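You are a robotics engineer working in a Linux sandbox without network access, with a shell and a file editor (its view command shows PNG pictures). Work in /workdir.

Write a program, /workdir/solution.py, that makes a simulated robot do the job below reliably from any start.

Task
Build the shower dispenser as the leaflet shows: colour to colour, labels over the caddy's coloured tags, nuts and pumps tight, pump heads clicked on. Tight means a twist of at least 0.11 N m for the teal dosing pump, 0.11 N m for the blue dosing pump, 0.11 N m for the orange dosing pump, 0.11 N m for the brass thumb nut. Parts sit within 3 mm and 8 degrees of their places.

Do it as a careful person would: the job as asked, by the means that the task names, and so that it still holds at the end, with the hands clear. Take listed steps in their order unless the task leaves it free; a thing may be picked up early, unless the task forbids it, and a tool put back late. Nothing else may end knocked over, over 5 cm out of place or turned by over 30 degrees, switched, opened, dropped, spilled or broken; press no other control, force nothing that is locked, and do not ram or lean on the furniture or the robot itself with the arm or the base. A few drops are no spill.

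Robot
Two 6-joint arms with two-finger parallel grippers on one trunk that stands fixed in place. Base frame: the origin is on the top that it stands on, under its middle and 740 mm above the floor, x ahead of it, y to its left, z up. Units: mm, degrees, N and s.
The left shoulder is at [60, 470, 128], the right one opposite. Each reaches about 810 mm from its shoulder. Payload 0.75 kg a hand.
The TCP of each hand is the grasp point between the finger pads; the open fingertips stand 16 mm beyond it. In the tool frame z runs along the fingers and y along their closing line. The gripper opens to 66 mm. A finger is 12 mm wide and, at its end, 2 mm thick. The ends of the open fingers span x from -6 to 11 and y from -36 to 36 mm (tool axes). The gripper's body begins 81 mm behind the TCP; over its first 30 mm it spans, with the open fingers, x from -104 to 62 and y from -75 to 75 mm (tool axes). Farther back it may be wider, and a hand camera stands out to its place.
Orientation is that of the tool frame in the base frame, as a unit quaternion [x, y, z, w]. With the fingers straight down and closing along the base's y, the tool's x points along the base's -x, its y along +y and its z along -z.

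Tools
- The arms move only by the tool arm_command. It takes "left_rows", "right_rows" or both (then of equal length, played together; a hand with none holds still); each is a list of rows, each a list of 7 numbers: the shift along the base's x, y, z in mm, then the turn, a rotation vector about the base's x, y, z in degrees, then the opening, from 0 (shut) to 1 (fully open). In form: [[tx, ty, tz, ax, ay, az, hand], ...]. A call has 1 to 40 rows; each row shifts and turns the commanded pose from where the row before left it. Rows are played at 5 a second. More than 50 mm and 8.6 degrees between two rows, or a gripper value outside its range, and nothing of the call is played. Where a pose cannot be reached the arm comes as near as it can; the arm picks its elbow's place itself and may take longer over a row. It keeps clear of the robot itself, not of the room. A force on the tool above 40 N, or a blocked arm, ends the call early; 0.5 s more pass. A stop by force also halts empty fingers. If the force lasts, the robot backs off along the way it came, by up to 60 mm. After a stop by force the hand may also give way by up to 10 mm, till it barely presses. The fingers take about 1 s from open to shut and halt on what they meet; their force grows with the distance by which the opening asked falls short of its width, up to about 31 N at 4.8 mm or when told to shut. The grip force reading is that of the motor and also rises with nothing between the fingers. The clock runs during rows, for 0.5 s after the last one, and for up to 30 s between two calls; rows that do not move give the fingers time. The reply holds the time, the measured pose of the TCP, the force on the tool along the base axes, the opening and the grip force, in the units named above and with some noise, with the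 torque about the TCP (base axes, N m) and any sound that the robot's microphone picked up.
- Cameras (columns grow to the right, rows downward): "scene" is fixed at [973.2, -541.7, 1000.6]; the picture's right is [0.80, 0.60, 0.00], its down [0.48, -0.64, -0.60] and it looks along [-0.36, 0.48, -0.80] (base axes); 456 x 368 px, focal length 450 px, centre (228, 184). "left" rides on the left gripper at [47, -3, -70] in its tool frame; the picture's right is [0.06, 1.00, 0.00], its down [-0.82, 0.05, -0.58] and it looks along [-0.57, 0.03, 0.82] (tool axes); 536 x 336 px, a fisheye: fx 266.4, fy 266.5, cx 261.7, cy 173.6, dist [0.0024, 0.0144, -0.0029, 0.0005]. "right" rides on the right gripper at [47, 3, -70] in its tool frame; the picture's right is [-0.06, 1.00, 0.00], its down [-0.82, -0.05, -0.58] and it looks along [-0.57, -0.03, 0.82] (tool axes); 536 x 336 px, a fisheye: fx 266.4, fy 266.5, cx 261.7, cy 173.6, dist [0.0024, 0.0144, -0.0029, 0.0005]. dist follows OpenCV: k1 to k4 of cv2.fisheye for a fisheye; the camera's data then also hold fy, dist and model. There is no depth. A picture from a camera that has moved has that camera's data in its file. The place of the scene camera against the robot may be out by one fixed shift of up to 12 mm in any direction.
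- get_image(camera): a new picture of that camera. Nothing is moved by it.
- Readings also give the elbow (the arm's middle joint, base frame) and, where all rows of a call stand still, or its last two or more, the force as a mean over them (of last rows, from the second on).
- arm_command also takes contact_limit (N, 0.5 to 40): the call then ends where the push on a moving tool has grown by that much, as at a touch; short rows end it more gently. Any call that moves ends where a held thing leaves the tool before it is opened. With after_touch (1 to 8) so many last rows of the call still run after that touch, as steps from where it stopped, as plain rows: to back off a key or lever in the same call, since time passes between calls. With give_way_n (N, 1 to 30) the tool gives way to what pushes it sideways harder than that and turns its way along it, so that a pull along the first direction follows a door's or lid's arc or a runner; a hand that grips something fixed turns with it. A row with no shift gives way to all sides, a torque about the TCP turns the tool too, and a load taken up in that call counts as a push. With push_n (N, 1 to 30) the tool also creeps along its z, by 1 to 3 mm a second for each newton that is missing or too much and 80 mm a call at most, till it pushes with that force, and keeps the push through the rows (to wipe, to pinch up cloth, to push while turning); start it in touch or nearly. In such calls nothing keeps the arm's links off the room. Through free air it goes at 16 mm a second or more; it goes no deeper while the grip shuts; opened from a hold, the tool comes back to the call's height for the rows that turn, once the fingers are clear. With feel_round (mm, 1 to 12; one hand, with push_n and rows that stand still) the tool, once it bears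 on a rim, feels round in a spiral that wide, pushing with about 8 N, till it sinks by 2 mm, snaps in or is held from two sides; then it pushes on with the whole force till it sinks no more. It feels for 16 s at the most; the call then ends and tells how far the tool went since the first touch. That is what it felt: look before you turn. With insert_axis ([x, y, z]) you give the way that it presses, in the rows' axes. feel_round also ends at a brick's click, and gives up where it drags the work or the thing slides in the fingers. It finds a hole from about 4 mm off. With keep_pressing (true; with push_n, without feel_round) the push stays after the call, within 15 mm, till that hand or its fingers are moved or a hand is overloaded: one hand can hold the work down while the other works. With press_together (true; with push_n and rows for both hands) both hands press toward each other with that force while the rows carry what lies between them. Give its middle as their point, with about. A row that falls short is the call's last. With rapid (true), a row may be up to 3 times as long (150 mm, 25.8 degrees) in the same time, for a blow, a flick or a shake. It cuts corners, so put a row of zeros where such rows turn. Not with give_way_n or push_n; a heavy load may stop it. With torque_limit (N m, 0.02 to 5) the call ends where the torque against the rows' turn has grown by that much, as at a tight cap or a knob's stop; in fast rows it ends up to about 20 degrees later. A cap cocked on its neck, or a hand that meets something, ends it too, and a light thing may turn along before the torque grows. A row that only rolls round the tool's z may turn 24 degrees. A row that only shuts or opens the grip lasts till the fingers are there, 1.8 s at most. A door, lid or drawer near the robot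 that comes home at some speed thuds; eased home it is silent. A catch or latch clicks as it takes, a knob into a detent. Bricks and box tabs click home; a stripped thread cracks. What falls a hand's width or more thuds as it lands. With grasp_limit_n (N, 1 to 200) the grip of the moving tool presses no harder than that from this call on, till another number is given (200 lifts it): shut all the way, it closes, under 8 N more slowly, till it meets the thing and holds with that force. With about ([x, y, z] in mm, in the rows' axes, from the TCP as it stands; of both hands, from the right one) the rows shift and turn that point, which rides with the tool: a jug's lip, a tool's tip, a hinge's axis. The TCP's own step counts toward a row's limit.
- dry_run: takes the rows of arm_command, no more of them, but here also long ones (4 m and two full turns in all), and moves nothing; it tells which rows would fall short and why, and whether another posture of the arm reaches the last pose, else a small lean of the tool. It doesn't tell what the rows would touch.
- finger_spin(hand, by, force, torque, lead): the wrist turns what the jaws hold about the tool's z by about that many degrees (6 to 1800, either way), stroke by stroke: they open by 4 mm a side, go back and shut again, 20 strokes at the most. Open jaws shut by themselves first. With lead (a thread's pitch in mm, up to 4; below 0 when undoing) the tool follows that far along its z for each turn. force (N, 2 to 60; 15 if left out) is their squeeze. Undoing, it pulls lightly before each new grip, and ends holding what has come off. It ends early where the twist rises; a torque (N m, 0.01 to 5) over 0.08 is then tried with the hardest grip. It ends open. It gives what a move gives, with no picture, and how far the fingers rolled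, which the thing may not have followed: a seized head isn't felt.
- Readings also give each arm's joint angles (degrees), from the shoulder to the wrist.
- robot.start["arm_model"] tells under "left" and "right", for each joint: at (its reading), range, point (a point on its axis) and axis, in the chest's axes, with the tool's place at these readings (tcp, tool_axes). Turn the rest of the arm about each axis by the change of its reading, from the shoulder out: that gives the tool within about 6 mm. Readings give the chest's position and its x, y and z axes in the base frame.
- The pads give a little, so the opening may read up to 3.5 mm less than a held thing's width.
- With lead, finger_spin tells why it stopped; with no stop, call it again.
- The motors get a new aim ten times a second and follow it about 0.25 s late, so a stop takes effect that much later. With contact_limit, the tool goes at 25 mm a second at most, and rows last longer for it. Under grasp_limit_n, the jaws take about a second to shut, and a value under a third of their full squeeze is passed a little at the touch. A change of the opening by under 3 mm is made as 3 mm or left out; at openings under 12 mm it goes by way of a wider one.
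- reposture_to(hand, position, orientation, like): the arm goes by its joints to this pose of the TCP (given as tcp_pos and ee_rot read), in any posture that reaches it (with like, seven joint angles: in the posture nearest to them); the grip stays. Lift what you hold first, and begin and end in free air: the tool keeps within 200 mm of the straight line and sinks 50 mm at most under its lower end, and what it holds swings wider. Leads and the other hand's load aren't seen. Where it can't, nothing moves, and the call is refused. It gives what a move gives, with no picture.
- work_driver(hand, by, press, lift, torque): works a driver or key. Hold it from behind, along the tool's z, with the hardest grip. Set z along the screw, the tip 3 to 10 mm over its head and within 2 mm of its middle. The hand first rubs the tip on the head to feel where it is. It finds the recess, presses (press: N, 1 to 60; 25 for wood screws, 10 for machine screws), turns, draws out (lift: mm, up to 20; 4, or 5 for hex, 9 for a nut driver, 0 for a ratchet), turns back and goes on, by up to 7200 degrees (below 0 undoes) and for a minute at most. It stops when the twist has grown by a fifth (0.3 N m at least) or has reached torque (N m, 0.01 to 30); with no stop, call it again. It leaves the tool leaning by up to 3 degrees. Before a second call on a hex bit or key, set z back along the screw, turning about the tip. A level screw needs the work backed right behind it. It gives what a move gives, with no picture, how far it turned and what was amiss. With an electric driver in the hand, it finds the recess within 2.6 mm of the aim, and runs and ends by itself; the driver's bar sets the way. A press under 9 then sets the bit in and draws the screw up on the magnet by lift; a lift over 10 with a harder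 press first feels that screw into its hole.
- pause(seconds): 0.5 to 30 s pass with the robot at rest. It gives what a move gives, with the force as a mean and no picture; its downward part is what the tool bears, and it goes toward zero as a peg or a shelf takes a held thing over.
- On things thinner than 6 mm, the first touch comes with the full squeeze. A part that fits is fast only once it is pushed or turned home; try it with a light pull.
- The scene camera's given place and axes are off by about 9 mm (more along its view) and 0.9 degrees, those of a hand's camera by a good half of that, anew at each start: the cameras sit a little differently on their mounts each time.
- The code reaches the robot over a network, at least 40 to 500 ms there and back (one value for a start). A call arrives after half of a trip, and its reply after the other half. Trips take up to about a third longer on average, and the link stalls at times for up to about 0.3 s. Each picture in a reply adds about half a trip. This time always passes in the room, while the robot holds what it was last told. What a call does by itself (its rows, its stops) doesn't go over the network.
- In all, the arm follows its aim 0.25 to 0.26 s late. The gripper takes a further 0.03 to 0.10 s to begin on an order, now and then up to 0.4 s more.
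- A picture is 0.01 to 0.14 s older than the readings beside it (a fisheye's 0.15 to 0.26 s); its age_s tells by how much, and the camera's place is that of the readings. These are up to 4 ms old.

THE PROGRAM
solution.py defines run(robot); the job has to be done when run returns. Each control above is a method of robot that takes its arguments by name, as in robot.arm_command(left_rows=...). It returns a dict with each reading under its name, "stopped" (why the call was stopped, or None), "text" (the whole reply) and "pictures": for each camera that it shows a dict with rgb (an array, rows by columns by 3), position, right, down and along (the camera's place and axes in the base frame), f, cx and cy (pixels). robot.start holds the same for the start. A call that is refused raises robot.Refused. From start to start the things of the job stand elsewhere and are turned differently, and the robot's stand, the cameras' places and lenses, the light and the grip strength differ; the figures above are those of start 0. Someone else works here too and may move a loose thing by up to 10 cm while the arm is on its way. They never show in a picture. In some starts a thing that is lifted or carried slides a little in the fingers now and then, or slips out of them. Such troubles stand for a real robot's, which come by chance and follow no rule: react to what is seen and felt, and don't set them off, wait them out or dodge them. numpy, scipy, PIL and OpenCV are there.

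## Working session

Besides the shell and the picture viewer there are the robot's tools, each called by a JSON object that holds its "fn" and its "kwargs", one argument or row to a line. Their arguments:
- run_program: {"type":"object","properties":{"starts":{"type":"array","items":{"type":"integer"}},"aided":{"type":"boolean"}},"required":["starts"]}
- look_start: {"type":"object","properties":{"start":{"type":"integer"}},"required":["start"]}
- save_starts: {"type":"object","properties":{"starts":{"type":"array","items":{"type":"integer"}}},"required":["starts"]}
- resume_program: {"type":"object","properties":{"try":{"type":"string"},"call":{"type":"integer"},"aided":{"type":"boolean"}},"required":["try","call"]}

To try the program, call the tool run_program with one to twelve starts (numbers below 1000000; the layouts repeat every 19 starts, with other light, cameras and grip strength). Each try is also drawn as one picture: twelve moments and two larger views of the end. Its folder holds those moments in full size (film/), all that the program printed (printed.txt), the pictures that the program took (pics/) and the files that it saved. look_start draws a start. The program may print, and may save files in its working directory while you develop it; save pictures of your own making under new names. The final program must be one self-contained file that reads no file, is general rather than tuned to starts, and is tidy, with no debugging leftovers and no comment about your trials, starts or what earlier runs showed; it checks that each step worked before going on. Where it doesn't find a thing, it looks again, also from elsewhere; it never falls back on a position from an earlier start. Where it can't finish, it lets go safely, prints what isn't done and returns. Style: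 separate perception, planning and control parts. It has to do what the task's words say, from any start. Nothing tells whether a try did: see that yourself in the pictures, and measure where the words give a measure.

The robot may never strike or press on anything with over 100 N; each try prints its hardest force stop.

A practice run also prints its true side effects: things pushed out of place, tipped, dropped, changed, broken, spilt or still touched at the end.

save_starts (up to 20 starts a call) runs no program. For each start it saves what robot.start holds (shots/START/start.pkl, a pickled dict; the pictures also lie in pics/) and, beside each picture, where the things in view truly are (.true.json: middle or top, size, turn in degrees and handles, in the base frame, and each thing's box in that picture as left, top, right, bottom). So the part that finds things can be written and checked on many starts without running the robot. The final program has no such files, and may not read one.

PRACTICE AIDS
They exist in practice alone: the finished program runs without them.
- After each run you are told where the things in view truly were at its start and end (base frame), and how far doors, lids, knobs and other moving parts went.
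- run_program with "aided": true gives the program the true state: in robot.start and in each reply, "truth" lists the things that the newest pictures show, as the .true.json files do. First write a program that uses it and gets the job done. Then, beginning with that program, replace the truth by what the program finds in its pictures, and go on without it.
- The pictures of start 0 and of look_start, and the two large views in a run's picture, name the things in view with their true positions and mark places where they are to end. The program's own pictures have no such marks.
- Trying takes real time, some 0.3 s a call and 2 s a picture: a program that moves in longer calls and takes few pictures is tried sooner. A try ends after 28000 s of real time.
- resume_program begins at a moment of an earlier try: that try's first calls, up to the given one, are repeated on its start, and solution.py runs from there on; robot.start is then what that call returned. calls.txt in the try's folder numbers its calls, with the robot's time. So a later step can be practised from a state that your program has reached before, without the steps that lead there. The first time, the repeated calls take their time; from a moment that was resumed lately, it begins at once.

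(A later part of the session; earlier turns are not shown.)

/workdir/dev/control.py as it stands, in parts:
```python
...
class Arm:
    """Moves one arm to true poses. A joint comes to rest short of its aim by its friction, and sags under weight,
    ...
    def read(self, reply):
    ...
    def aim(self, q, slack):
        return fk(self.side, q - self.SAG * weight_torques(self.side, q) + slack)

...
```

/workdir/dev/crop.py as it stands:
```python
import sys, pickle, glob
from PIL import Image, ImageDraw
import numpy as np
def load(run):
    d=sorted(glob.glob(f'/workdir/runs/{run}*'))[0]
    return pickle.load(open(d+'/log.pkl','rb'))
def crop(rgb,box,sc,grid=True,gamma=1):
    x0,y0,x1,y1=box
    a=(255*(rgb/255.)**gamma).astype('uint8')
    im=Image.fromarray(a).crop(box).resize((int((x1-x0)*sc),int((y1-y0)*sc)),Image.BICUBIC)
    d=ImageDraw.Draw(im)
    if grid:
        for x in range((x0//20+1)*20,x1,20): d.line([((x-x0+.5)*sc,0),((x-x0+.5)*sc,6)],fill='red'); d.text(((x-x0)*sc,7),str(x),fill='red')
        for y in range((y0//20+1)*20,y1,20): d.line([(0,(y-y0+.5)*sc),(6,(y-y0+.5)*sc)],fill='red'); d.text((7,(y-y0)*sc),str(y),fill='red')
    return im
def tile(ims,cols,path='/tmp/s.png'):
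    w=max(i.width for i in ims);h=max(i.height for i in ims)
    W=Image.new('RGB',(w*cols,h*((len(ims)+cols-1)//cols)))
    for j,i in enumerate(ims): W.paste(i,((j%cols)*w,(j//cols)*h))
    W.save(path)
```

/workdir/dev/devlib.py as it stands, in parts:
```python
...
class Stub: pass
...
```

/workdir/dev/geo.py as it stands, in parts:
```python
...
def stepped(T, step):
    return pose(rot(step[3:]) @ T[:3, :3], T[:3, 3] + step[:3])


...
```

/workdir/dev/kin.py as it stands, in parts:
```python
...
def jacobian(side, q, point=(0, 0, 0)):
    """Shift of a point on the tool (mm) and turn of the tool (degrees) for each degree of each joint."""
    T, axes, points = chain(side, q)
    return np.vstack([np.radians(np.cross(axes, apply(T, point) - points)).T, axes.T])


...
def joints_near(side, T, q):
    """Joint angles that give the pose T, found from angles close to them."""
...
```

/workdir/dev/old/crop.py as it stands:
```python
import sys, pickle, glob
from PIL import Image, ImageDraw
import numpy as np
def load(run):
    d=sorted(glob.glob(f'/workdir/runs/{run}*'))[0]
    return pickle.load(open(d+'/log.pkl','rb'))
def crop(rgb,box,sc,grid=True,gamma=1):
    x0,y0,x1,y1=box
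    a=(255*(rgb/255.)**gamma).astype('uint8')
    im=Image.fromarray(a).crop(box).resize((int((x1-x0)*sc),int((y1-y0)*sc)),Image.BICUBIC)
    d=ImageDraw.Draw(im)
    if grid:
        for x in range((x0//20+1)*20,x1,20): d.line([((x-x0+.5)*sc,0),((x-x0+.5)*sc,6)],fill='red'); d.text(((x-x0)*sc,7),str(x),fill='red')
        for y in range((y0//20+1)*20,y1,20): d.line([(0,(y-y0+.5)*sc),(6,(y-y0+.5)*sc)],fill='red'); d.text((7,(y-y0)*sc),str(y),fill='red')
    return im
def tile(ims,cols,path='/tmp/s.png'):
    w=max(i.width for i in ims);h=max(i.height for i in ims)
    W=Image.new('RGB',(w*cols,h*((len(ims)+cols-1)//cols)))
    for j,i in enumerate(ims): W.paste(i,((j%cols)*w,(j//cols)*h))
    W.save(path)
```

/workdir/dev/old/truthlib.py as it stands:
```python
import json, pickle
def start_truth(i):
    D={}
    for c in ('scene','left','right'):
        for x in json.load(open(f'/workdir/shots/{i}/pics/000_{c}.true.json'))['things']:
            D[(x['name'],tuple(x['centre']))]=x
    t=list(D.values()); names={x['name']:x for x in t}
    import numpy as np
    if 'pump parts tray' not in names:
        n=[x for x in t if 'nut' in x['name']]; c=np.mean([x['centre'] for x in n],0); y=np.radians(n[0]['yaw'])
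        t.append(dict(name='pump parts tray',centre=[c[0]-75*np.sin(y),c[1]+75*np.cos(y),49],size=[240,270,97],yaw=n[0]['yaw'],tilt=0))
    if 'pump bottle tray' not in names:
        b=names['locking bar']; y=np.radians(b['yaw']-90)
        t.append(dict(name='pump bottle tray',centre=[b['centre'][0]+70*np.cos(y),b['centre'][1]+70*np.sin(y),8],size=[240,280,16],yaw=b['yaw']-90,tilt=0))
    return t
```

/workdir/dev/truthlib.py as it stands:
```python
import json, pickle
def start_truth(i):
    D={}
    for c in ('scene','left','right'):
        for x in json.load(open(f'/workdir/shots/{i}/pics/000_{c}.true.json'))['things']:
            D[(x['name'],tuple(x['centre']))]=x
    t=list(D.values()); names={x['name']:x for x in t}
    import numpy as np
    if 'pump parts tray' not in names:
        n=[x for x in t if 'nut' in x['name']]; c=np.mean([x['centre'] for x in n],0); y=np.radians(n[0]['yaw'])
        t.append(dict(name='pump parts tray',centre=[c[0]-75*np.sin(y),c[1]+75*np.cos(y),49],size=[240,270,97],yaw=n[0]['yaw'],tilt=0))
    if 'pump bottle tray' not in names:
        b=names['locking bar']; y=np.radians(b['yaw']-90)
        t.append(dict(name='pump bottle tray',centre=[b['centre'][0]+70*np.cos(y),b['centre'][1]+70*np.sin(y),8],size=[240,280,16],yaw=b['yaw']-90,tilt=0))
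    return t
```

```bash
cd /workdir/runs; ls; cat 024_start15/printed.txt | cut -c1-210
```

```text
002_start4
003_start0
004_start0
005_start8
006_start8
008_start0
008_start1
008_start10
008_start11
008_start2
008_start3
008_start4
008_start5
008_start6
008_start7
008_start8
008_start9
009_start12
009_start13
009_start14
009_start15
009_start16
009_start17
009_start18
010_start15
011_start15
012_start15
013_start15
014_start15
015_start15
016_start15
017_start15
018_start15
019_start15
020_start15
021_start15
022_start15
023_start1
023_start15
023_start2
023_start3
024_start1
024_start15
024_start2
024_start3
#45 surveyed []
#45 CHECKPOINT None t 117.00 cpu 38
#45 CHECKPOINT teal bottle t 117.00 cpu 38
#45 CHECKPOINT blue bottle t 117.00 cpu 38
#47 CHECKPOINT orange bottle t 152.10 cpu 38
#47 caddy to [354.0 32.0] 98.00 []
#50 seen caddy left True [-0.2 1.9 1.0 -0.0 0.3 -0.1] 0.57
#52 arrived [0.7 -1.7 0.4 -0.0 -0.2 -0.2]
#55 gripped [-0.4 -0.6 -0.5 0.4 0.2 0.2] 54.80 55.20
#55 drag [-105.0 26.8 -0.0 -0.0 -0.0 2.4]
#56 drag [-15.0 -8.7 0.0 -0.0 -0.0 -1.9]
#57 drag [3.1 -0.5 0.0 -0.0 -0.0 0.4]
#61 caddy at [-4.9 -6.1 1.0 0.1 0.3 -0.5] 0.51
#61 CHECKPOINT caddy t 184.50 cpu 41
#63 tags {'teal': -66.7, 'blue': 0.0, 'orange': 66.7} 1
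#63 CHECKPOINT caddy t 188.10 cpu 41
#63 plan teal bottle 133 0.73 inf (24 [-0.1 -0.2 -1.0]) None
#66 seen teal bottle right True [-0.4 0.1 -0.4 -0.5 -0.0 -0.5] 0.50
#68 arrived [0.1 1.8 -1.1 0.2 0.0 0.3]
#70 gripped [0.3 0.0 -1.6 -0.1 0.1 -0.2] 22.80 24
#72 plan teal bottle 1 2.72 inf (24.30 [-0.1 -0.1 -1.0]) None
#76 lookout [-17.3 10.0 0.0] True [0.3 -1.2 -0.2 0.0 0.3 -0.8] 0.44
#87 settled 8 [0.1 0.5 -1.9 0.2 0.1 0.0] || true [-65.6   0.1  31. ] yaw 0 tilt 1 caddy [352.0, 30.0] 98.0
#89 passed? 8.96 14.80 [1.4 0.6] 1.10
#97 inspect teal bottle 2 [-67.0 -0.7 7.3 -0.4 0.1 0.3] 0.50 || true [-65.6   0.1   9. ] yaw 0 tilt 0 caddy [352.0, 30.0] 98.0
#97 label 0.25
#97 CHECKPOINT teal bottle t 244.40 cpu 44
#97 plan blue bottle 246 2.02 inf (24 [0.3 0.1 -0.9]) None
#99 seen blue bottle right True [-0.2 0.0 0.1 -0.3 0.1 -0.7] 0.47
#101 arrived [-0.5 -0.8 0.2 -0.2 0.2 0.1]
#102 gripped [-1.2 0.0 -0.8 -0.1 0.6 -0.0] 22.80 24
#104 plan blue bottle 1 0.58 inf (24.30 [0.3 0.1 -0.9]) None
#108 lookout [-17.3 -10.0 0.0] True [0.5 -0.7 0.2 0.2 0.2 0.2] 0.48
#115 settled 4 [0.0 0.9 -2.8 0.0 0.2 0.0] || true [ 0.9 -1.1 30. ] yaw 0 tilt 0 caddy [352.0, 30.0] 98.0
#117 passed? 18.48 14.80 [0.2 0.7] 5.30
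#119 passed? 13.33 14.80 [-0.7 0.2] -2.00
#126 inspect blue bottle 2 [1.2 0.1 8.3 -0.1 -0.2 0.6] 0.56 || true [0. 0. 9.] yaw 1 tilt 0 caddy [352.0, 30.0] 98.0
#126 label 0.64
#126 CHECKPOINT blue bottle t 301.10 cpu 47
#126 plan orange bottle 307 5.10 inf (24 [0.5 -0.0 -0.9]) None
#128 seen orange bottle right True [0.1 -0.1 0.2 0.1 0.0 0.8] 0.51
#130 arrived [0.6 -1.6 1.0 -0.1 -0.2 0.2]
#132 gripped [-0.8 1.3 0.9 0.3 0.2 0.1] 21.60 24
#134 plan orange bottle 1 0.85 inf (23.10 [0.5 0.0 -0.9]) None
#138 lookout [-20.0 0.0 0.0] True [-0.1 -0.6 -0.5 0.3 0.2 -0.1] 0.32
#142 settled 1 [-0.6 0.2 1.5 -0.3 -0.1 0.3] || true [66.7  0.7 35. ] yaw 1 tilt 0 caddy [352.0, 30.0] 98.0
#144 passed? 2.57 14.80 [-0.6 -1.3] -0.20
#152 inspect orange bottle 2 [66.9 -0.1 9.5 0.0 -0.6 0.2] 0.45 || true [65.8  0.9  9. ] yaw 0 tilt 0 caddy [352.0, 30.0] 98.0
#152 label 0.20
#152 CHECKPOINT orange bottle t 349.60 cpu 50
#152 plan locking bar 5 11.34 inf (44 [-0.3 0.0 -0.9]) None
#154 seen locking bar right True [0.7 1.4 1.8 0.8 0.7 -0.1] 0.47
#156 arrived [0.2 0.2 1.3 -0.1 0.1 -0.1]
#157 gripped [0.1 0.1 1.2 -0.1 0.1 0.0] 43.20 44
#159 plan locking bar 1 2.92 inf (44.70 [-0.3 -0.0 -0.9]) None
#161 load True [-1.0 0.0 2.9 0.2 0.4 0.1] (0.69 0.88) 43.20
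#163 lookout [-40.0 0.0 0.0] True [0.8 0.5 0.9 0.1 0.1 -0.2] 0.28
#171 settled 5 [-0.4 -0.2 -0.8 -0.1 0.1 -0.1] || true [  0.   0. 138.] yaw 0 tilt 1 caddy [352.0, 30.0] 98.0
#173 load True [0.8 0.1 -2.7 0.4 -0.8 0.0] (0.67 0.91) 43.20
#173 passed? 20.85 14.50 [2.6 3.1 1.6 2.9] 9.20
#175 passed? 21.47 14.50 [1.9 2.0 2.7 2.1] 5.90
#178 load True [-0.6 -0.0 2.5 -0.1 0.7 0.0] (0.70 0.86) 43.20
#180 lookout [-40.0 0.0 0.0] True [0.2 0.1 -0.2 0.0 -0.1 0.0] 0.32
#185 settled 2 [-0.5 0.1 1.6 0.0 0.3 0.3] || true [  0.   0. 141.] yaw 0 tilt 1 caddy [352.0, 30.0] 98.0
#187 load True [0.7 0.1 -2.8 -0.6 -0.9 -0.3] (0.68 0.92) 43.20
#187 passed? 16.77 14.50 [0.9 1.8 1.2 1.9] 4.50
#189 passed? 11.14 14.50 [-0.4 0.4 1.3 0.8] 1.80
#197 inspect locking bar 2 [0.4 -0.2 109.6 -0.2 0.0 -180.0] 0.55 || true [  1.   -0.1 110. ] yaw 0 tilt 0 caddy [352.0, 30.0] 98.0
#197 CHECKPOINT locking bar t 439.70 cpu 53
#197 plan first nut 94 12.51 inf (25.60 [0.2 -0.6 -0.8]) None
#200 seen first nut left True [-1.1 0.0 -0.1 -0.0 -0.2 -0.0] 0.70
#202 arrived [0.4 0.4 0.7 -0.0 0.1 0.3]
#203 gripped [0.9 0.3 1.2 0.2 -0.2 -0.0] 24.80 25.60
#205 plan first nut 1 0.00 inf (26.30 [0.2 -0.6 -0.8]) None
#209 lookout [-10.0 -17.3 0.0] True [0.3 2.1 -0.9 -0.0 0.3 0.1] 0.29
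#215 settled 3 [0.2 0.1 0.9 -0.7 0.1 0.2] || true [-116.4   -1.8  135. ] yaw -46 tilt 0 caddy [352.0, 30.0] 98.0
#217 load True [0.2 0.1 -1.1 -0.6 -5.1 -1.1] (0.85 0.90) 24.80
#217 passed? 6.18 3.20 [1.5 -0.3] 5.60
#219 passed? 6.48 3.20 [2.5 -1.6] 5.00
#222 load True [-0.2 -0.2 1.1 1.1 5.1 2.3] (0.85 0.98) 24.80
#224 load True [-0.2 0.0 -1.2 -0.4 -8.3 -0.8] (0.84 1.00) 24.80
#224 lookout [-10.0 -17.3 0.0] True [-0.5 -1.0 0.6 -0.0 -0.0 0.2] 0.30
#230 settled 3 [-0.6 -0.1 -1.1 -0.2 0.4 -0.1] || true [-118.2   -0.6  133. ] yaw -46 tilt 7 caddy [352.0, 30.0] 98.0
#232 load True [0.3 0.1 0.0 -0.3 2.7 -2.0] (0.84 0.95) 24.80
#232 passed? 5.20 3.20 [-1.6 -2.0] 7.10
#234 passed? -0.40 3.20 [-1.4 -1.5] 3.60
#241 inspect first nut 2 [-119.9 0.6 121.5 -4.1 6.5 -119.9] 0.70 || true [-118.2   -0.6  122. ] yaw -48 tilt 0 caddy [352.0, 30.0] 98.0
#251 stroke z 121.92 [-0.8 -0.2] 0.70 2 299.92 None 0.09 24.80 
#260 stroke z 121.97 [-0.0 -0.1] 0.70 4 299.91 None 0.07 24.80 
#267 stroke z 121.62 [-1.0 -0.2] 0.67 2 300.08 None 0.09 24.80 
#274 stroke z 120.90 [-0.4 -0.3] 0.64 2 299.49 None 0.09 24.80 
#281 stroke z 120.27 [0.5 -0.6] 0.64 2 299.51 None 0.11 24.80 
#291 stroke z 119.16 [1.5 -0.4] 0.69 5 299.80 None 0.10 25.20 
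#296 stroke z 118.25 [0.2 -0.2] 0.67 0 299.64 None 0.07 24.80 
#301 stroke z 117.98 [0.9 0.1] 0.68 0 77.17 and): the torque gre -0.29 24.80 
#306 stroke z 117.49 [-1.3 -0.9] 0.73 0 2.17 and): the torque gre -0.24 25.20 
#307 last 3.51 0.28
#314 inspect first nut 2 [-118.7 -0.3 116.3 -0.2 -3.6 -0.0] 0.77 || true [-118.1    0.4  116. ] yaw -57 tilt 0 caddy [352.0, 27.0] 98.0
#314 CHECKPOINT first nut t 683.20 cpu 58
#314 plan second nut 90 2.86 inf (25.60 [0.0 0.0 -1.0]) None
#317 seen second nut left True [-0.0 1.1 -0.2 0.1 0.0 -0.0] 0.70
#319 arrived [-0.5 -1.5 -1.4 0.1 0.1 -0.1]
#324 gripped [0.7 -0.0 1.4 0.3 -0.3 -0.1] 24.80 25.60
#326 load True [0.4 -0.1 0.8 1.5 4.5 0.5] (0.78 0.85) 24.80
#326 plan second nut 1 0.00 inf (26.30 [-0.0 0.1 -1.0]) None
#331 lookout [-10.0 -17.3 0.0] True [0.5 -0.3 0.8 0.2 0.2 0.4] 0.41
#336 settled 2 [0.4 0.6 0.4 0.0 -0.1 0.1] || true [118.8  -2.6 136. ] yaw 82 tilt 5 caddy [352.0, 27.0] 98.0
#338 passed? -1.32 3.20 [-0.0 0.3] 6.30
#345 inspect second nut 2 [118.5 1.4 119.5 0.1 -0.6 -0.0] 0.54 || true [118.1  -0.4 122. ] yaw 85 tilt 0 caddy [352.0, 27.0] 98.0
#352 stroke z 121.28 [-1.3 1.0] 0.68 0 299.09 None 0.06 24.80 
#361 stroke z 121.20 [-0.8 1.0] 0.72 4 299.46 None 0.05 24.80 
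#370 stroke z 120.73 [-2.0 0.4] 0.72 4 299.75 None 0.08 25.20 
#376 stroke z 120.09 [-0.3 0.1] 0.72 1 299.31 None 0.05 24.80 
#382 stroke z 119.12 [-0.2 1.4] 0.72 1 299.48 None 0.10 24.80 
#387 stroke z 118.25 [-0.1 1.0] 0.72 0 299.52 None 0.11 25.20 
#393 stroke z 117.34 [-0.4 0.2] 0.73 1 299.46 None 0.09 24.80 
#402 stroke z 116.39 [-0.8 1.1] 0.73 4 76.81 nd): the torque grew -0.17 24.80 
#407 stroke z 115.41 [1.0 0.2] 0.72 0 14.16 nd): the torque grew -0.32 24.40 
#408 last 3.03 0.32
#415 inspect second nut 2 [118.5 -0.1 116.7 -0.9 -4.1 0.0] 0.51 || true [117.5   0.6 116. ] yaw 73 tilt 0 caddy [350.0, 33.0] 99.0
#415 CHECKPOINT second nut t 910.40 cpu 63
#415 plan teal pump 58 17.84 inf (32.40 [-0.8 0.0 -0.6]) None
#417 seen teal pump left True [-0.3 -0.2 -0.1 1.3 -0.1 -0.2] 0.58
#419 arrived [0.6 -0.3 -1.0 -0.1 0.2 -0.4]
#420 gripped [0.7 -0.4 -1.5 -0.1 0.1 -0.3] 29.60 32.40
#422 plan teal pump 1 9.81 inf (31.10 [-0.8 0.0 -0.6]) None
#424 load False [0.0 0.0 0.0 0.0 0.0 0.0] (0.54 0.55) 29.60
Setback: the teal pump does not show in the hand.
#432 plan teal pump 1 9.84 inf (31.10 [-0.8 0.0 -0.6]) None
#437 lookout [-10.0 -17.3 0.0] True [0.8 1.3 -0.5 0.3 0.2 -0.1] 0.50
#442 settled 2 [0.1 0.0 1.4 0.0 0.2 -0.1] || true [-65.9  -0.7 223.8] yaw -30 tilt 1 caddy [350.0, 33.0] 99.0
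#444 passed? 59.02 78.20 [-0.6 0.6] 1.70
#446 second look [0.1 0.7 0.1 -0.1 -0.0 0.1] 0.38
#451 settled 3 [-0.7 0.2 -1.2 -0.0 0.2 -0.0] || true [-64.9  -0.9 134.8] yaw -32 tilt 1 caddy [350.0, 33.0] 99.0
#453 passed? 8.20 3.80 [0.8 -0.5] 6.70
#455 passed? 0.86 3.80 [1.4 -1.0] 4.60
#462 inspect teal pump 2 [-67.5 -0.1 123.3 -0.2 0.3 -30.0] 0.53 || true [-66.9  -0.5 122.8] yaw -32 tilt 0 caddy [351.0, 33.0] 99.0
#473 stroke z 123.13 [-0.2 -0.2] 0.58 3 299.88 None 0.09 30.80 
#482 stroke z 120.56 [-0.9 0.5] 0.52 4 299.93 None 0.09 30.80 
#488 stroke z 119.95 [-1.7 -0.5] 0.49 1 117.98 hand): the torque gr -0.24 30.80 
#494 stroke z 117.98 [0.4 0.1] 0.58 1 6.07 and): the torque gre -0.23 30.80 
#495 last 3.51 0.26
#502 inspect teal pump 2 [-66.3 0.2 116.4 0.2 -0.1 -0.0] 0.67 || true [-66.8   0.4 116.8] yaw -33 tilt 0 caddy [349.0, 32.0] 99.0
#502 CHECKPOINT teal pump t 1094.40 cpu 73
#502 plan blue pump 21 28.08 inf (32.40 [-0.8 0.0 -0.6]) None
#505 seen blue pump left True [-1.4 -0.6 -1.4 -0.1 0.2 -0.2] 0.59
#507 arrived [0.2 1.2 -1.0 0.0 -0.1 0.1]
#510 gripped [0.8 0.9 -1.0 -0.2 -0.3 0.2] 30.00 32.40
#512 plan blue pump 1 9.77 inf (31.50 [-0.8 0.0 -0.6]) None
#516 lookout [-10.0 -17.3 0.0] True [1.1 0.8 -0.2 -0.2 0.1 0.1] 0.48
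#522 settled 3 [0.9 0.2 -0.4 -0.2 0.5 0.1] || true [  1.7  -2.3 222.8] yaw -30 tilt 0 caddy [349.0, 32.0] 99.0
#524 passed? 60.86 78.20 [0.6 -1.2] 2.40
#526 second look [0.1 0.4 0.1 0.2 0.0 -0.1] 0.46
#528 settled 0 [-0.3 -0.0 -0.9 -0.1 -0.0 0.2] || true [  0.7  -2.1 135.8] yaw -31 tilt 1 caddy [349.0, 32.0] 99.0
#530 passed? 0.22 3.80 [-0.6 0.3] 3.70
#536 inspect blue pump 2 [0.2 -0.5 124.3 0.1 0.9 -30.0] 0.45 || true [ -1.1  -0.8 122.8] yaw -31 tilt 0 caddy [349.0, 32.0] 99.0
#545 stroke z 123.60 [-0.3 0.1] 0.61 2 299.40 None 0.13 30.40 
#551 stroke z 121.07 [-0.6 0.5] 0.61 0 299.35 None 0.13 30.40 
#558 stroke z 118.47 [-1.1 2.8] 0.62 2 123.05 and): the torque gre -0.17 30.80 
#565 stroke z 116.83 [1.2 -0.5] 0.60 2 4.21 nd): the torque grew -0.26 30.80 
#566 last 3.80 0.39
#573 inspect blue pump 2 [0.6 0.1 118.8 -0.2 -0.3 0.0] 0.50 || true [  0.    0.  116.8] yaw -32 tilt 0 caddy [348.0, 34.0] 98.0
#573 CHECKPOINT blue pump t 1231.60 cpu 81
#573 plan orange pump 40 inf 33.48 None [600.0 504.0]
#575 seen orange pump left True [2.6 0.2 -1.7 -0.3 -1.5 0.5] 0.56
#577 arrived [-0.3 0.2 -0.6 0.2 -0.2 0.0]
#578 gripped [-0.2 0.2 -0.6 0.2 -0.2 0.0] 30.40 32.40
#580 load True [0.5 0.0 -4.2 0.2 4.6 -0.7] (0.58 0.74) 30.40
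#583 set down [0.5 -1.3 1.0 0.0 -0.1 -0.2]
#587 lies [0.4 -4.4 0.3 0.8 -0.2 -0.6] 0.60
#587 plan orange pump 175 17.61 inf (32.40 [-0.8 0.0 -0.6]) None
#589 seen orange pump left True [0.2 0.9 -0.8 1.0 0.2 -0.1] 0.60
#591 arrived [2.0 -0.0 -1.5 -0.1 -0.0 0.2]
#595 gripped [-2.6 -0.6 -1.2 0.4 1.1 0.3] 29.60 32.40
#597 load True [-3.6 0.1 1.6 0.0 1.6 -0.7] (0.62 0.87) 29.60
#597 plan orange pump 1 6.33 inf (31.10 [-0.7 0.0 -0.7]) None
#601 lookout [-17.3 -10.0 0.0] True [0.4 0.1 -0.5 -0.1 0.2 0.1] 0.51
#608 settled 4 [0.5 0.4 -1.4 0.1 0.5 -0.1] || true [ 66.3  -2.3 221.8] yaw -62 tilt 1 caddy [348.0, 34.0] 98.0
#610 passed? 60.37 78.20 [1.5 -0.8] 0.90
#612 second look [0.1 0.3 -0.0 0.1 -0.1 0.2] 0.49
#614 settled 0 [-0.2 0.2 0.6 0.1 0.2 0.1] || true [ 66.6  -0.3 136.8] yaw -64 tilt 0 caddy [348.0, 34.0] 98.0
#616 passed? -0.59 3.80 [-0.5 0.6] 5.90
#622 inspect orange pump 2 [67.1 -0.5 125.2 -0.2 1.2 -60.0] 0.40 || true [ 66.6  -0.3 122.8] yaw -64 tilt 0 caddy [348.0, 34.0] 98.0
#630 stroke z 124.57 [-0.4 -0.2] 0.62 1 299.63 None 0.06 30.40 
#636 stroke z 121.15 [-0.3 0.8] 0.62 1 299.20 None 0.11 30.00 
#645 stroke z 118.55 [0.0 0.7] 0.62 4 119.74 and): the torque gre -0.26 30.00 
#652 stroke z 117.59 [0.2 -0.6] 0.58 2 5.47 nd): the torque grew -0.27 30.00 
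#653 last 3.36 0.32
#660 inspect orange pump 2 [66.4 0.6 117.5 0.0 -0.2 0.0] 0.48 || true [ 65.8   0.9 116.8] yaw -66 tilt 0 caddy [348.0, 35.0] 98.0
#660 CHECKPOINT orange pump t 1403.20 cpu 94
#660 plan teal pump head 24 inf 10.76 None [500.0 135.0]
#662 seen teal pump head left True [0.5 0.1 -0.2 -0.2 0.0 -0.2] 0.66
#664 arrived [0.3 -0.2 -0.3 -0.2 0.2 0.0]
#665 gripped [-0.1 0.3 -1.5 -0.3 0.1 0.1] 21.60 23
#670 set down [-0.3 -0.1 0.2 0.1 0.4 -0.0]
#674 lies [-0.3 -0.6 -0.6 -0.1 -0.0 0.4] 0.57
#674 plan teal pump head 39 7.08 inf (23 [-0.3 -0.4 -0.9]) None
#676 seen teal pump head left True [0.2 0.9 -0.3 -0.2 0.2 0.2] 0.67
#678 arrived [0.2 0.4 0.3 0.1 0.0 -0.4]
#679 gripped [0.1 -0.4 0.3 -0.1 0.2 -0.1] 21.60 23
#681 plan teal pump head 1 0.00 inf (23.10 [-0.2 -0.4 -0.9]) None
#686 load True [-0.2 0.0 0.8 -0.4 3.2 0.1] (0.68 0.91) 21.60
#686 lookout [-17.3 10.0 0.0] True [-0.6 0.1 0.2 0.2 -0.1 -0.0] 0.34
#694 settled 5 [-0.3 0.3 1.5 -0.2 0.0 -0.1] || true [-66.2  -0.6 164. ] yaw 0 tilt 5 caddy [348.0, 35.0] 98.0
#696 load True [3.9 -0.4 -5.6 -2.3 -23.1 -2.3] (0.65 0.72) 21.60
#696 passed? 7.95 5.40 [-2.4 1.9] 5.00
#698 load True [-1.0 0.1 0.3 -0.3 4.5 0.4] (0.73 0.73) 21.60
#698 passed? 4.40 5.40 [-2.1 1.6] 1.50
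#707 inspect teal pump head 2 [-68.0 1.4 151.5 4.9 1.3 -1.4] 0.48 || true [-66.3  -1.6 152. ] yaw 1 tilt 4 caddy [348.0, 35.0] 98.0
#713 press right 4 5.60
#722 pushed 44.00 [-0.6 0.7 18.7] heard: snap None [-1.1 0.2 -9.9 3.3 -2.1 -0.2]
#729 inspect teal pump head 2 [-65.7 0.3 148.2 -2.8 -8.1 1.0] 0.50 || true [-66.2  -0.6 148. ] yaw 1 tilt 6 caddy [348.0, 35.0] 98.0
Setback: the teal pump head sits askew.
#737 plan blue pump head 26 13.24 inf (23 [-0.3 0.4 -0.9]) None
#739 seen blue pump head left True [-0.2 0.4 -0.4 0.1 0.1 -0.4] 0.70
#741 arrived [0.7 1.7 -2.0 -0.1 0.1 -0.1]
#746 gripped [0.2 -0.3 -0.2 0.2 -0.5 0.3] 22.00 23
#748 plan blue pump head 1 5.06 inf (23.50 [-0.3 0.4 -0.9]) None
#750 load True [0.8 0.3 -1.3 -2.8 5.0 -0.8] (0.74 0.73) 22.00
#752 load True [-0.5 -0.0 1.1 0.5 -3.1 -0.7] (0.69 0.80) 22.00
#752 lookout [17.3 10.0 0.0] True [0.1 1.2 -0.9 0.0 0.0 -0.2] 0.41
#756 settled 1 [0.1 -0.5 -1.7 0.1 -0.2 -0.2] || true [ -1.5  -0.6 158. ] yaw 0 tilt 3 caddy [348.0, 35.0] 98.0
#758 load True [1.0 0.3 0.0 -1.7 9.5 -1.6] (0.78 0.88) 22.00
#758 passed? 3.47 5.40 [-2.6 -1.7] 10.00
#766 inspect blue pump head 2 [2.3 0.8 154.0 0.9 -5.0 -2.1] 0.46 || true [ -0.4   0.3 152. ] yaw 0 tilt 4 caddy [348.0, 35.0] 98.0
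#769 press left 4 5.60
#777 pushed 44.00 [0.5 -1.1 20.5] heard: snap None [-0.2 0.6 -10.1 -3.2 -2.1 0.6]
#784 inspect blue pump head 2 [-0.5 -0.1 148.9 -4.1 8.2 0.3] 0.48 || true [ -0.4   0.3 148. ] yaw 0 tilt 7 caddy [348.0, 35.0] 98.0
Setback: the blue pump head sits askew.
#792 plan orange pump head 40 1.98 inf (23 [0.0 0.0 -1.0]) None
#794 seen orange pump head left True [0.8 0.0 -0.8 0.1 0.1 -0.0] 0.72
#796 arrived [0.2 0.8 0.7 0.0 0.1 -0.0]
#797 gripped [-0.6 0.7 -0.5 0.1 0.1 -0.0] 21.60 23
#799 plan orange pump head 1 0.00 inf (23.10 [0.0 -0.0 -1.0]) None
#803 lookout [-17.3 10.0 0.0] True [-0.0 -0.1 -0.2 -0.1 0.0 -0.2] 0.49
#810 settled 4 [-0.5 -0.5 -2.3 -0.2 0.3 0.0] || true [ 65.2   0.1 161. ] yaw -1 tilt 2 caddy [348.0, 35.0] 98.0
#812 load False [0.0 0.0 0.0 0.0 0.0 0.0] (0.54 0.39) 21.60
Setback: the orange pump head does not show in the hand.
#822 plan orange pump head 1 0.00 inf (23.10 [-0.0 -0.0 -1.0]) None
#827 lookout [-10.0 17.3 0.0] True [0.4 -0.8 0.2 0.2 0.2 -0.0] 0.50
#835 settled 5 [0.2 -0.5 1.1 -0.2 -0.3 -0.1] || true [ 65.1  -0.9 167. ] yaw 0 tilt 3 caddy [348.0, 35.0] 98.0
#837 load False [0.0 0.0 0.0 0.0 0.0 0.0] (0.53 0.42) 21.60
Setback: the orange pump head does not show in the hand.
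#846 plan orange pump head 1 0.00 inf (23.10 [0.0 -0.1 -1.0]) None
#851 lookout [-17.3 10.0 0.0] True [0.4 -0.5 0.3 0.2 0.2 -0.0] 0.48
#854 settled 0 [0.2 -0.5 0.3 -0.0 0.1 -0.1] || true [ 64.1  -0.7 163. ] yaw -1 tilt 2 caddy [348.0, 35.0] 98.0
#856 load False [0.0 0.0 0.0 0.0 0.0 0.0] (0.53 0.42) 21.60
Setback: the orange pump head does not show in the hand.
#866 plan orange pump head 1 0.00 inf (23.10 [0.0 -0.0 -1.0]) None
#869 load False [0.0 0.0 0.0 0.0 0.0 0.0] (0.67 0.50) 21.60
Setback: the orange pump head does not show in the hand.
#877 plan orange pump head 1 0.00 inf (23.10 [0.0 -0.0 -1.0]) None
#882 lookout [-17.3 10.0 0.0] True [0.2 -0.6 -0.0 0.2 0.2 -0.0] 0.51
#885 settled 0 [-0.2 0.5 1.5 0.3 0.2 0.1] || true [ 65.1  -0.9 165. ] yaw 0 tilt 2 caddy [348.0, 35.0] 98.0
#887 load False [0.0 0.0 0.0 0.0 0.0 0.0] (0.53 0.45) 21.60
Setback: the orange pump head does not show in the hand.
Traceback (most recent call last):
  File "solution.py", line 2450, in run
    try: j.build(); note('DONE')
         ~~~~~~~^^
  File "solution.py", line 2370, in build
    self.persist([(part, functools.partial(self.fit, part)) for part in parts
    ~~~~~~~~~~~~^^^^^^^^^^^^^^^^^^^^^^^^^^^^^^^^^^^^^^^^^^^^^^^^^^^^^^^^^^^^^
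  File "solution.py", line 2348, in persist
    action()
    ~~~~~~^^
  File "solution.py", line 2308, in fit
    self.put_on(part, x)
    ~~~~~~~~~~~^^^^^^^^^
  File "solution.py", line 2178, in put_on
    target = self.enter(arm, local, gate, gate is mount.gates[0])
  File "solution.py", line 2161, in enter
    if self.has_passed(arm, target, gate):
       ~~~~~~~~~~~~~~~^^^^^^^^^^^^^^^^^^^
  File "solution.py", line 2139, in has_passed
    self.watch_load(arm)
    ~~~~~~~~~~~~~~~^^^^^
  File "solution.py", line 2039, in watch_load
    raise Setback(f"the {arm.load.name} does not show in the hand")
<run_path>.Setback: the orange pump head does not show in the hand
```

```bash
cd /workdir/runs; for r in 019 020 021 022; do echo == $r; grep -n -i "head\|snap\|push" ${r}_start15/printed.txt | cut -c1-230 | tail -n 14; done; ls 024_start15; tail -n 3 024_start15/calls.txt
```

```text
== 019
== 020
== 021
1:#529 plan orange pump head 3.71 inf
7:#539 CHECKPOINT head over t 1057.60
== 022
3:#560 CHECKPOINT head on t None
12:#578 None [1.4 -0.8 -4.6 -2.0 -1.2 -0.2] [-0.51, -0.09, 21.49] ['heard: snap'] [ 64.1 -11.  156. ] yaw -1.0 tilt 1 || [65.6 -0.1 93. ] ya
calls.pkl
calls.txt
ck_126.pkl
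ck_152.pkl
ck_197.pkl
ck_314.pkl
ck_415.pkl
ck_45.pkl
ck_47.pkl
ck_502.pkl
ck_573.pkl
ck_61.pkl
ck_63.pkl
ck_660.pkl
ck_97.pkl
film
film.png
pics
printed.txt
solution.py
885 1900.1 s get_image
886 1902.0 s arm_command
887 1902.4 s get_image
```

```bash
cd /workdir/dev; python - <<'E'
import pickle
C=pickle.load(open('/workdir/runs/024_start15/calls.pkl','rb'))
for n in list(range(705,730))+list(range(766,785)):
    name,kw,r=C[n]
    t=[(t['name'],t['centre'],t['yaw'],t['tilt']) for t in r.get('truth') or [] if t['name']==('teal pump head' if n<740 else 'blue pump head')]
    s='right' if n<740 else 'left'
    print(n,name,kw.get('camera',''),r.get(s+'_tcp_pos'),r.get(s+'_force'),r.get(s+'_gripper_width'),t)
print([t for t in C[729][2]['truth'] if 'teal' in t['name']])
E
```

```text
705 arm_command  [343.1, -470.9, 320.2] [0.3, 0.6, 1.9] 44.8 [('teal pump head', [369.0, -29.0, 161.0], 99.0, 4)]
706 get_image left None None None [('teal pump head', [369.0, -29.0, 161.0], 99.0, 4)]
707 get_image scene None None None [('teal pump head', [369.0, -29.0, 161.0], 99.0, 4)]
708 arm_command  [343.1, -470.9, 320.2] [0.3, -0.9, 1.4] 44.8 [('teal pump head', [369.0, -29.0, 161.0], 99.0, 4)]
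709 arm_command  [358.5, -18.6, 211.2] [-6.1, -9.5, -5.2] 30.0 [('teal pump head', [369.0, -29.0, 161.0], 99.0, 4)]
710 get_image right None None None [('teal pump head', [369.0, -29.0, 161.0], 99.0, 4)]
711 arm_command  [356.6, -17.3, 193.0] [6.9, 8.9, 3.1] 5.6 [('teal pump head', [369.0, -29.0, 161.0], 99.0, 4)]
712 arm_command  [355.4, -19.7, 192.4] [2.6, 3.7, 0.2] 5.6 [('teal pump head', [369.0, -29.0, 161.0], 99.0, 4)]
713 arm_command  [355.7, -19.0, 192.6] [3.3, 5.4, 2.3] 5.6 [('teal pump head', [369.0, -29.0, 161.0], 99.0, 4)]
714 arm_command  [356.1, -17.9, 187.9] [6.5, 9.1, 4.8] 5.6 [('teal pump head', [369.0, -29.0, 161.0], 99.0, 3)]
715 arm_command  [355.0, -18.5, 187.2] [4.0, 6.1, 8.1] 5.6 [('teal pump head', [368.0, -29.0, 161.0], 99.0, 4)]
716 arm_command  [354.9, -18.5, 187.2] [3.5, 5.2, 10.7] 5.6 [('teal pump head', [368.0, -29.0, 161.0], 99.0, 5)]
717 arm_command  [354.8, -18.6, 187.2] [3.3, 4.7, 11.2] 5.6 [('teal pump head', [368.0, -29.0, 161.0], 99.0, 5)]
718 arm_command  [354.6, -18.5, 187.0] [3.5, 4.6, 12.0] 5.6 [('teal pump head', [368.0, -29.0, 161.0], 99.0, 5)]
719 arm_command  [354.6, -18.8, 186.8] [1.5, 2.7, 14.6] 5.6 [('teal pump head', [368.0, -29.0, 161.0], 99.0, 6)]
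720 arm_command  [354.4, -18.9, 186.4] [1.2, 1.8, 17.2] 5.6 [('teal pump head', [368.0, -29.0, 160.0], 99.0, 7)]
721 arm_command  [354.3, -18.8, 185.9] [0.9, 0.8, 18.2] 5.6 [('teal pump head', [368.0, -28.0, 160.0], 99.0, 7)]
722 arm_command  [354.5, -18.9, 183.3] [-0.6, 0.7, 18.7] 5.6 [('teal pump head', [368.0, -28.0, 157.0], 99.0, 6)]
723 arm_command  [353.2, -20.6, 202.8] [-5.1, -10.5, -4.2] 5.6 [('teal pump head', [368.0, -29.0, 157.0], 99.0, 6)]
724 arm_command  [354.2, -18.7, 212.3] [-5.4, -6.9, -3.5] 5.6 [('teal pump head', [368.0, -29.0, 157.0], 99.0, 6)]
725 arm_command  [354.0, -18.7, 213.0] [-6.3, -9.8, -4.2] 29.6 [('teal pump head', [368.0, -29.0, 157.0], 99.0, 6)]
726 get_image right None None None [('teal pump head', [368.0, -29.0, 157.0], 99.0, 6)]
727 arm_command  [444.2, -21.7, 234.4] [7.6, 6.6, 3.1] 29.6 [('teal pump head', [368.0, -29.0, 157.0], 99.0, 6)]
728 get_image right None None None [('teal pump head', [368.0, -29.0, 157.0], 99.0, 6)]
729 get_image scene None None None [('teal pump head', [368.0, -29.0, 157.0], 99.0, 6)]
766 get_image scene None None None [('blue pump head', [358.0, 36.0, 161.0], 98.0, 4)]
767 arm_command  [353.9, 29.7, 209.1] [-5.5, 8.8, -4.0] 30.0 [('blue pump head', [358.0, 36.0, 161.0], 98.0, 4)]
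768 get_image left None None None [('blue pump head', [358.0, 36.0, 161.0], 98.0, 4)]
769 arm_command  [352.2, 31.5, 189.8] [5.7, -9.7, 3.6] 5.6 [('blue pump head', [358.0, 36.0, 161.0], 98.0, 4)]
770 arm_command  [352.6, 31.4, 183.6] [5.8, -9.1, 4.6] 5.6 [('blue pump head', [358.0, 36.0, 161.0], 98.0, 4)]
771 arm_command  [352.4, 31.7, 183.6] [4.8, -6.4, 7.7] 5.6 [('blue pump head', [358.0, 36.0, 161.0], 98.0, 5)]
772 arm_command  [352.2, 31.9, 183.6] [2.9, -3.5, 11.8] 5.6 [('blue pump head', [358.0, 36.0, 161.0], 98.0, 6)]
773 arm_command  [352.3, 31.8, 183.6] [2.9, -2.4, 13.1] 5.6 [('blue pump head', [358.0, 36.0, 161.0], 98.0, 6)]
774 arm_command  [351.9, 32.2, 183.3] [2.5, -3.8, 14.6] 5.6 [('blue pump head', [358.0, 36.0, 161.0], 98.0, 7)]
775 arm_command  [351.8, 32.3, 182.8] [0.9, -1.7, 16.9] 5.6 [('blue pump head', [358.0, 36.0, 160.0], 98.0, 7)]
776 arm_command  [351.9, 32.7, 180.2] [0.7, -0.6, 15.8] 5.6 [('blue pump head', [358.0, 36.0, 158.0], 98.0, 7)]
777 arm_command  [352.0, 32.2, 179.6] [0.5, -1.1, 20.5] 5.6 [('blue pump head', [358.0, 36.0, 157.0], 98.0, 7)]
778 arm_command  [350.0, 35.5, 197.1] [-5.2, 8.6, -4.1] 5.6 [('blue pump head', [358.0, 36.0, 157.0], 98.0, 7)]
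779 arm_command  [351.1, 33.3, 208.0] [-5.6, 9.5, -3.7] 5.6 [('blue pump head', [358.0, 36.0, 157.0], 98.0, 7)]
780 arm_command  [352.3, 31.6, 208.0] [-1.0, 1.4, -0.6] 29.6 [('blue pump head', [358.0, 36.0, 157.0], 98.0, 7)]
781 get_image left None None None [('blue pump head', [358.0, 36.0, 157.0], 98.0, 7)]
782 arm_command  [369.1, 70.2, 232.1] [4.5, -6.9, 2.9] 29.6 [('blue pump head', [358.0, 36.0, 157.0], 98.0, 7)]
783 get_image left None None None [('blue pump head', [358.0, 36.0, 157.0], 98.0, 7)]
784 get_image scene None None None [('blue pump head', [358.0, 36.0, 157.0], 98.0, 7)]
[{'name': 'teal pump bottle', 'centre': [358.0, -30.0, 70.0], 'size': [48.0, 48.0, 122.0], 'yaw': 98.0, 'tilt': 0, 'foot_top_z': [9.0, 131.0]}, {'name': 'teal dosing pump', 'centre': [358.0, -30.0, 93.0], 'size': [32.0, 32.0, 125.0], 'yaw': 67.0, 'tilt': 0, 'foot_top_z': [31.0, 156.0]}, {'name': 'teal pump head', 'centre': [368.0, -29.0, 157.0], 'size': [23.0, 44.0, 18.0], 'yaw': 99.0, 'tilt': 6, 'foot_top_z': [146.0, 168.0]}]
```

```bash
cd /workdir/dev; cat > tk1.py <<'E'
from devlib import *
C=pickle.load(open('/workdir/runs/024_start15/calls.pkl','rb'))
r=Stub(); r.start=C[0][2]
for s,ns in (('right',range(713,724)),('left',range(769,779))):
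    a=Arm(r,s); T=a.read(C[ns[0]][2]); cmd=a.aim(a.q,np.zeros(6)); rows=[]
    for n in ns:
        name,kw,rep=C[n]
        if n>ns[0]:
            for row in kw[s+'_rows']: cmd=stepped(cmd,np.array(row[:6]))
        a.read(rep); qa=joints_near(s,cmd,a.q); J=jacobian(s,a.q)
        tau=(np.degrees(J[:3]).T/1000)@rep[s+'_force']+J[3:].T@rep[s+'_wrist_torque']
        print(n,'lag',qa-a.q,'tau',tau,rep[s+'_force'])
        rows.append(np.r_[qa-a.q,tau])
    R=np.array(rows)
    print('k Nm/deg',[round(-np.polyfit(R[:,i],R[:,6+i],1)[0],3) for i in range(6)])
E
python tk1.py; cd ../runs; grep -h "drag\|caddy at\|caddy to" 024_start{1,2,3}/printed.txt
```

```text
713 lag [ 0.  -1.5 -0.6 -0.  -0.2  0. ] tau [ 0.1 -0.8 -1.6  0.  -1.2 -0. ] [3.3, 5.4, 2.3]
714 lag [-0.  -1.5  0.1  0.  -0.3  0. ] tau [-0.2 -1.8 -3.2 -0.1 -2.3 -0.1] [6.5, 9.1, 4.8]
715 lag [-0.1 -0.7  0.   0.  -0.2 -0. ] tau [ 0.  -3.8 -3.7 -0.1 -1.5 -0. ] [4.0, 6.1, 8.1]
716 lag [-0.1 -0.3  0.   0.1 -0.2  0. ] tau [-0.  -5.2 -4.3 -0.1 -1.4 -0. ] [3.5, 5.2, 10.7]
717 lag [-0.1 -0.1  0.4 -0.  -0.4  0.1] tau [-0.1 -5.5 -4.4 -0.1 -1.3 -0. ] [3.3, 4.7, 11.2]
718 lag [-0.1  0.2  0.6 -0.1 -0.5 -0. ] tau [-0.2 -5.9 -4.7 -0.2 -1.3 -0. ] [3.5, 4.6, 12.0]
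719 lag [-0.1  0.7  0.4 -0.1 -0.3  0.1] tau [ 0.2 -7.4 -5.1 -0.1 -0.8 -0.1] [1.5, 2.7, 14.6]
720 lag [-0.1  1.2  0.2 -0.  -0.1  0.1] tau [ 0.  -8.9 -5.9 -0.1 -0.8 -0. ] [1.2, 1.8, 17.2]
721 lag [-0.1  1.4  0.6 -0.  -0.3  0. ] tau [-0.1 -9.4 -6.  -0.2 -0.6 -0.1] [0.9, 0.8, 18.2]
722 lag [-0.1  1.5  0.6 -0.1 -0.3  0.1] tau [ 0.5 -9.8 -6.   0.  -0.4 -0.1] [-0.6, 0.7, 18.7]
723 lag [-0.1 -0.1 -1.1 -0.1 -0.  -0.3] tau [-0.8  1.4  3.  -0.2  2.4  0. ] [-5.1, -10.5, -4.2]
k Nm/deg [np.float64(-0.911), np.float64(2.858), np.float64(4.64), np.float64(-0.378), np.float64(-3.776), np.float64(0.132)]
769 lag [ 0.  -1.5 -0.6 -0.  -0.1  0. ] tau [ 0.4 -1.1 -2.8  0.1 -2.2 -0.1] [5.7, -9.7, 3.6]
770 lag [ 0.  -1.6  0.   0.  -0.5  0. ] tau [ 0.2 -1.8 -3.1 -0.  -2.2 -0.1] [5.8, -9.1, 4.6]
771 lag [-0.  -0.8  0.1  0.  -0.3  0.1] tau [-0.1 -3.5 -3.6 -0.1 -1.6 -0.1] [4.8, -6.4, 7.7]
772 lag [-0.  -0.   0.3  0.  -0.4  0. ] tau [-0.2 -5.8 -4.4 -0.2 -1.  -0.1] [2.9, -3.5, 11.8]
773 lag [ 0.   0.1  0.8  0.  -0.8  0.1] tau [-0.5 -6.5 -4.6 -0.4 -0.8 -0.1] [2.9, -2.4, 13.1]
774 lag [-0.   0.8  0.3  0.1 -0.3  0.1] tau [ 0.1 -7.3 -5.3 -0.2 -1.1 -0.1] [2.5, -3.8, 14.6]
775 lag [-0.   1.1  0.4  0.1 -0.3  0.1] tau [ 0.2 -8.6 -5.6 -0.2 -0.6 -0.1] [0.9, -1.7, 16.9]
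776 lag [ 0.   1.3  0.2  0.  -0.3  0.1] tau [-0.1 -8.1 -5.1 -0.2 -0.4 -0.1] [0.7, -0.6, 15.8]
777 lag [-0.   1.5  0.6  0.1 -0.4  0.1] tau [  0.1 -10.5  -6.6  -0.2  -0.5  -0. ] [0.5, -1.1, 20.5]
778 lag [-0.   0.2 -2.2  0.   0.4 -0.4] tau [-0.3  1.4  2.7 -0.   2.   0.1] [-5.2, 8.6, -4.1]
k Nm/deg [np.float64(3.188), np.float64(2.538), np.float64(2.899), np.float64(1.413), np.float64(-2.508), np.float64(0.222)]
#45 caddy to [386.0 40.0] 74.00 []
#50 drag [-103.4 32.0 -0.0 0.0 0.0 -3.0]
#51 drag [-26.7 18.9 0.0 0.0 0.0 3.4]
#52 drag [11.2 -6.9 0.0 0.0 -0.0 -1.5]
#57 caddy at [-12.5 2.9 1.1 -0.0 0.0 1.4] 0.56
#49 caddy to [378.0 -32.0] 98.00 []
#54 drag [-105.8 1.0 -0.0 0.0 -0.0 13.9]
#55 drag [-15.1 12.9 0.0 0.0 0.0 1.8]
#56 drag [-2.6 0.9 0.0 0.0 0.0 0.7]
#60 caddy at [2.6 -0.2 0.7 -0.2 0.2 -0.6] 0.47
#49 caddy to [362.0 40.0] 90.00 []
#54 drag [-117.2 64.5 -0.0 0.0 -0.0 0.1]
#55 drag [-29.8 20.1 0.0 0.0 0.0 2.6]
#56 drag [19.6 -11.3 0.0 0.0 0.0 -1.8]
#61 caddy at [-18.9 6.8 0.6 0.0 0.2 1.9] 0.54
```

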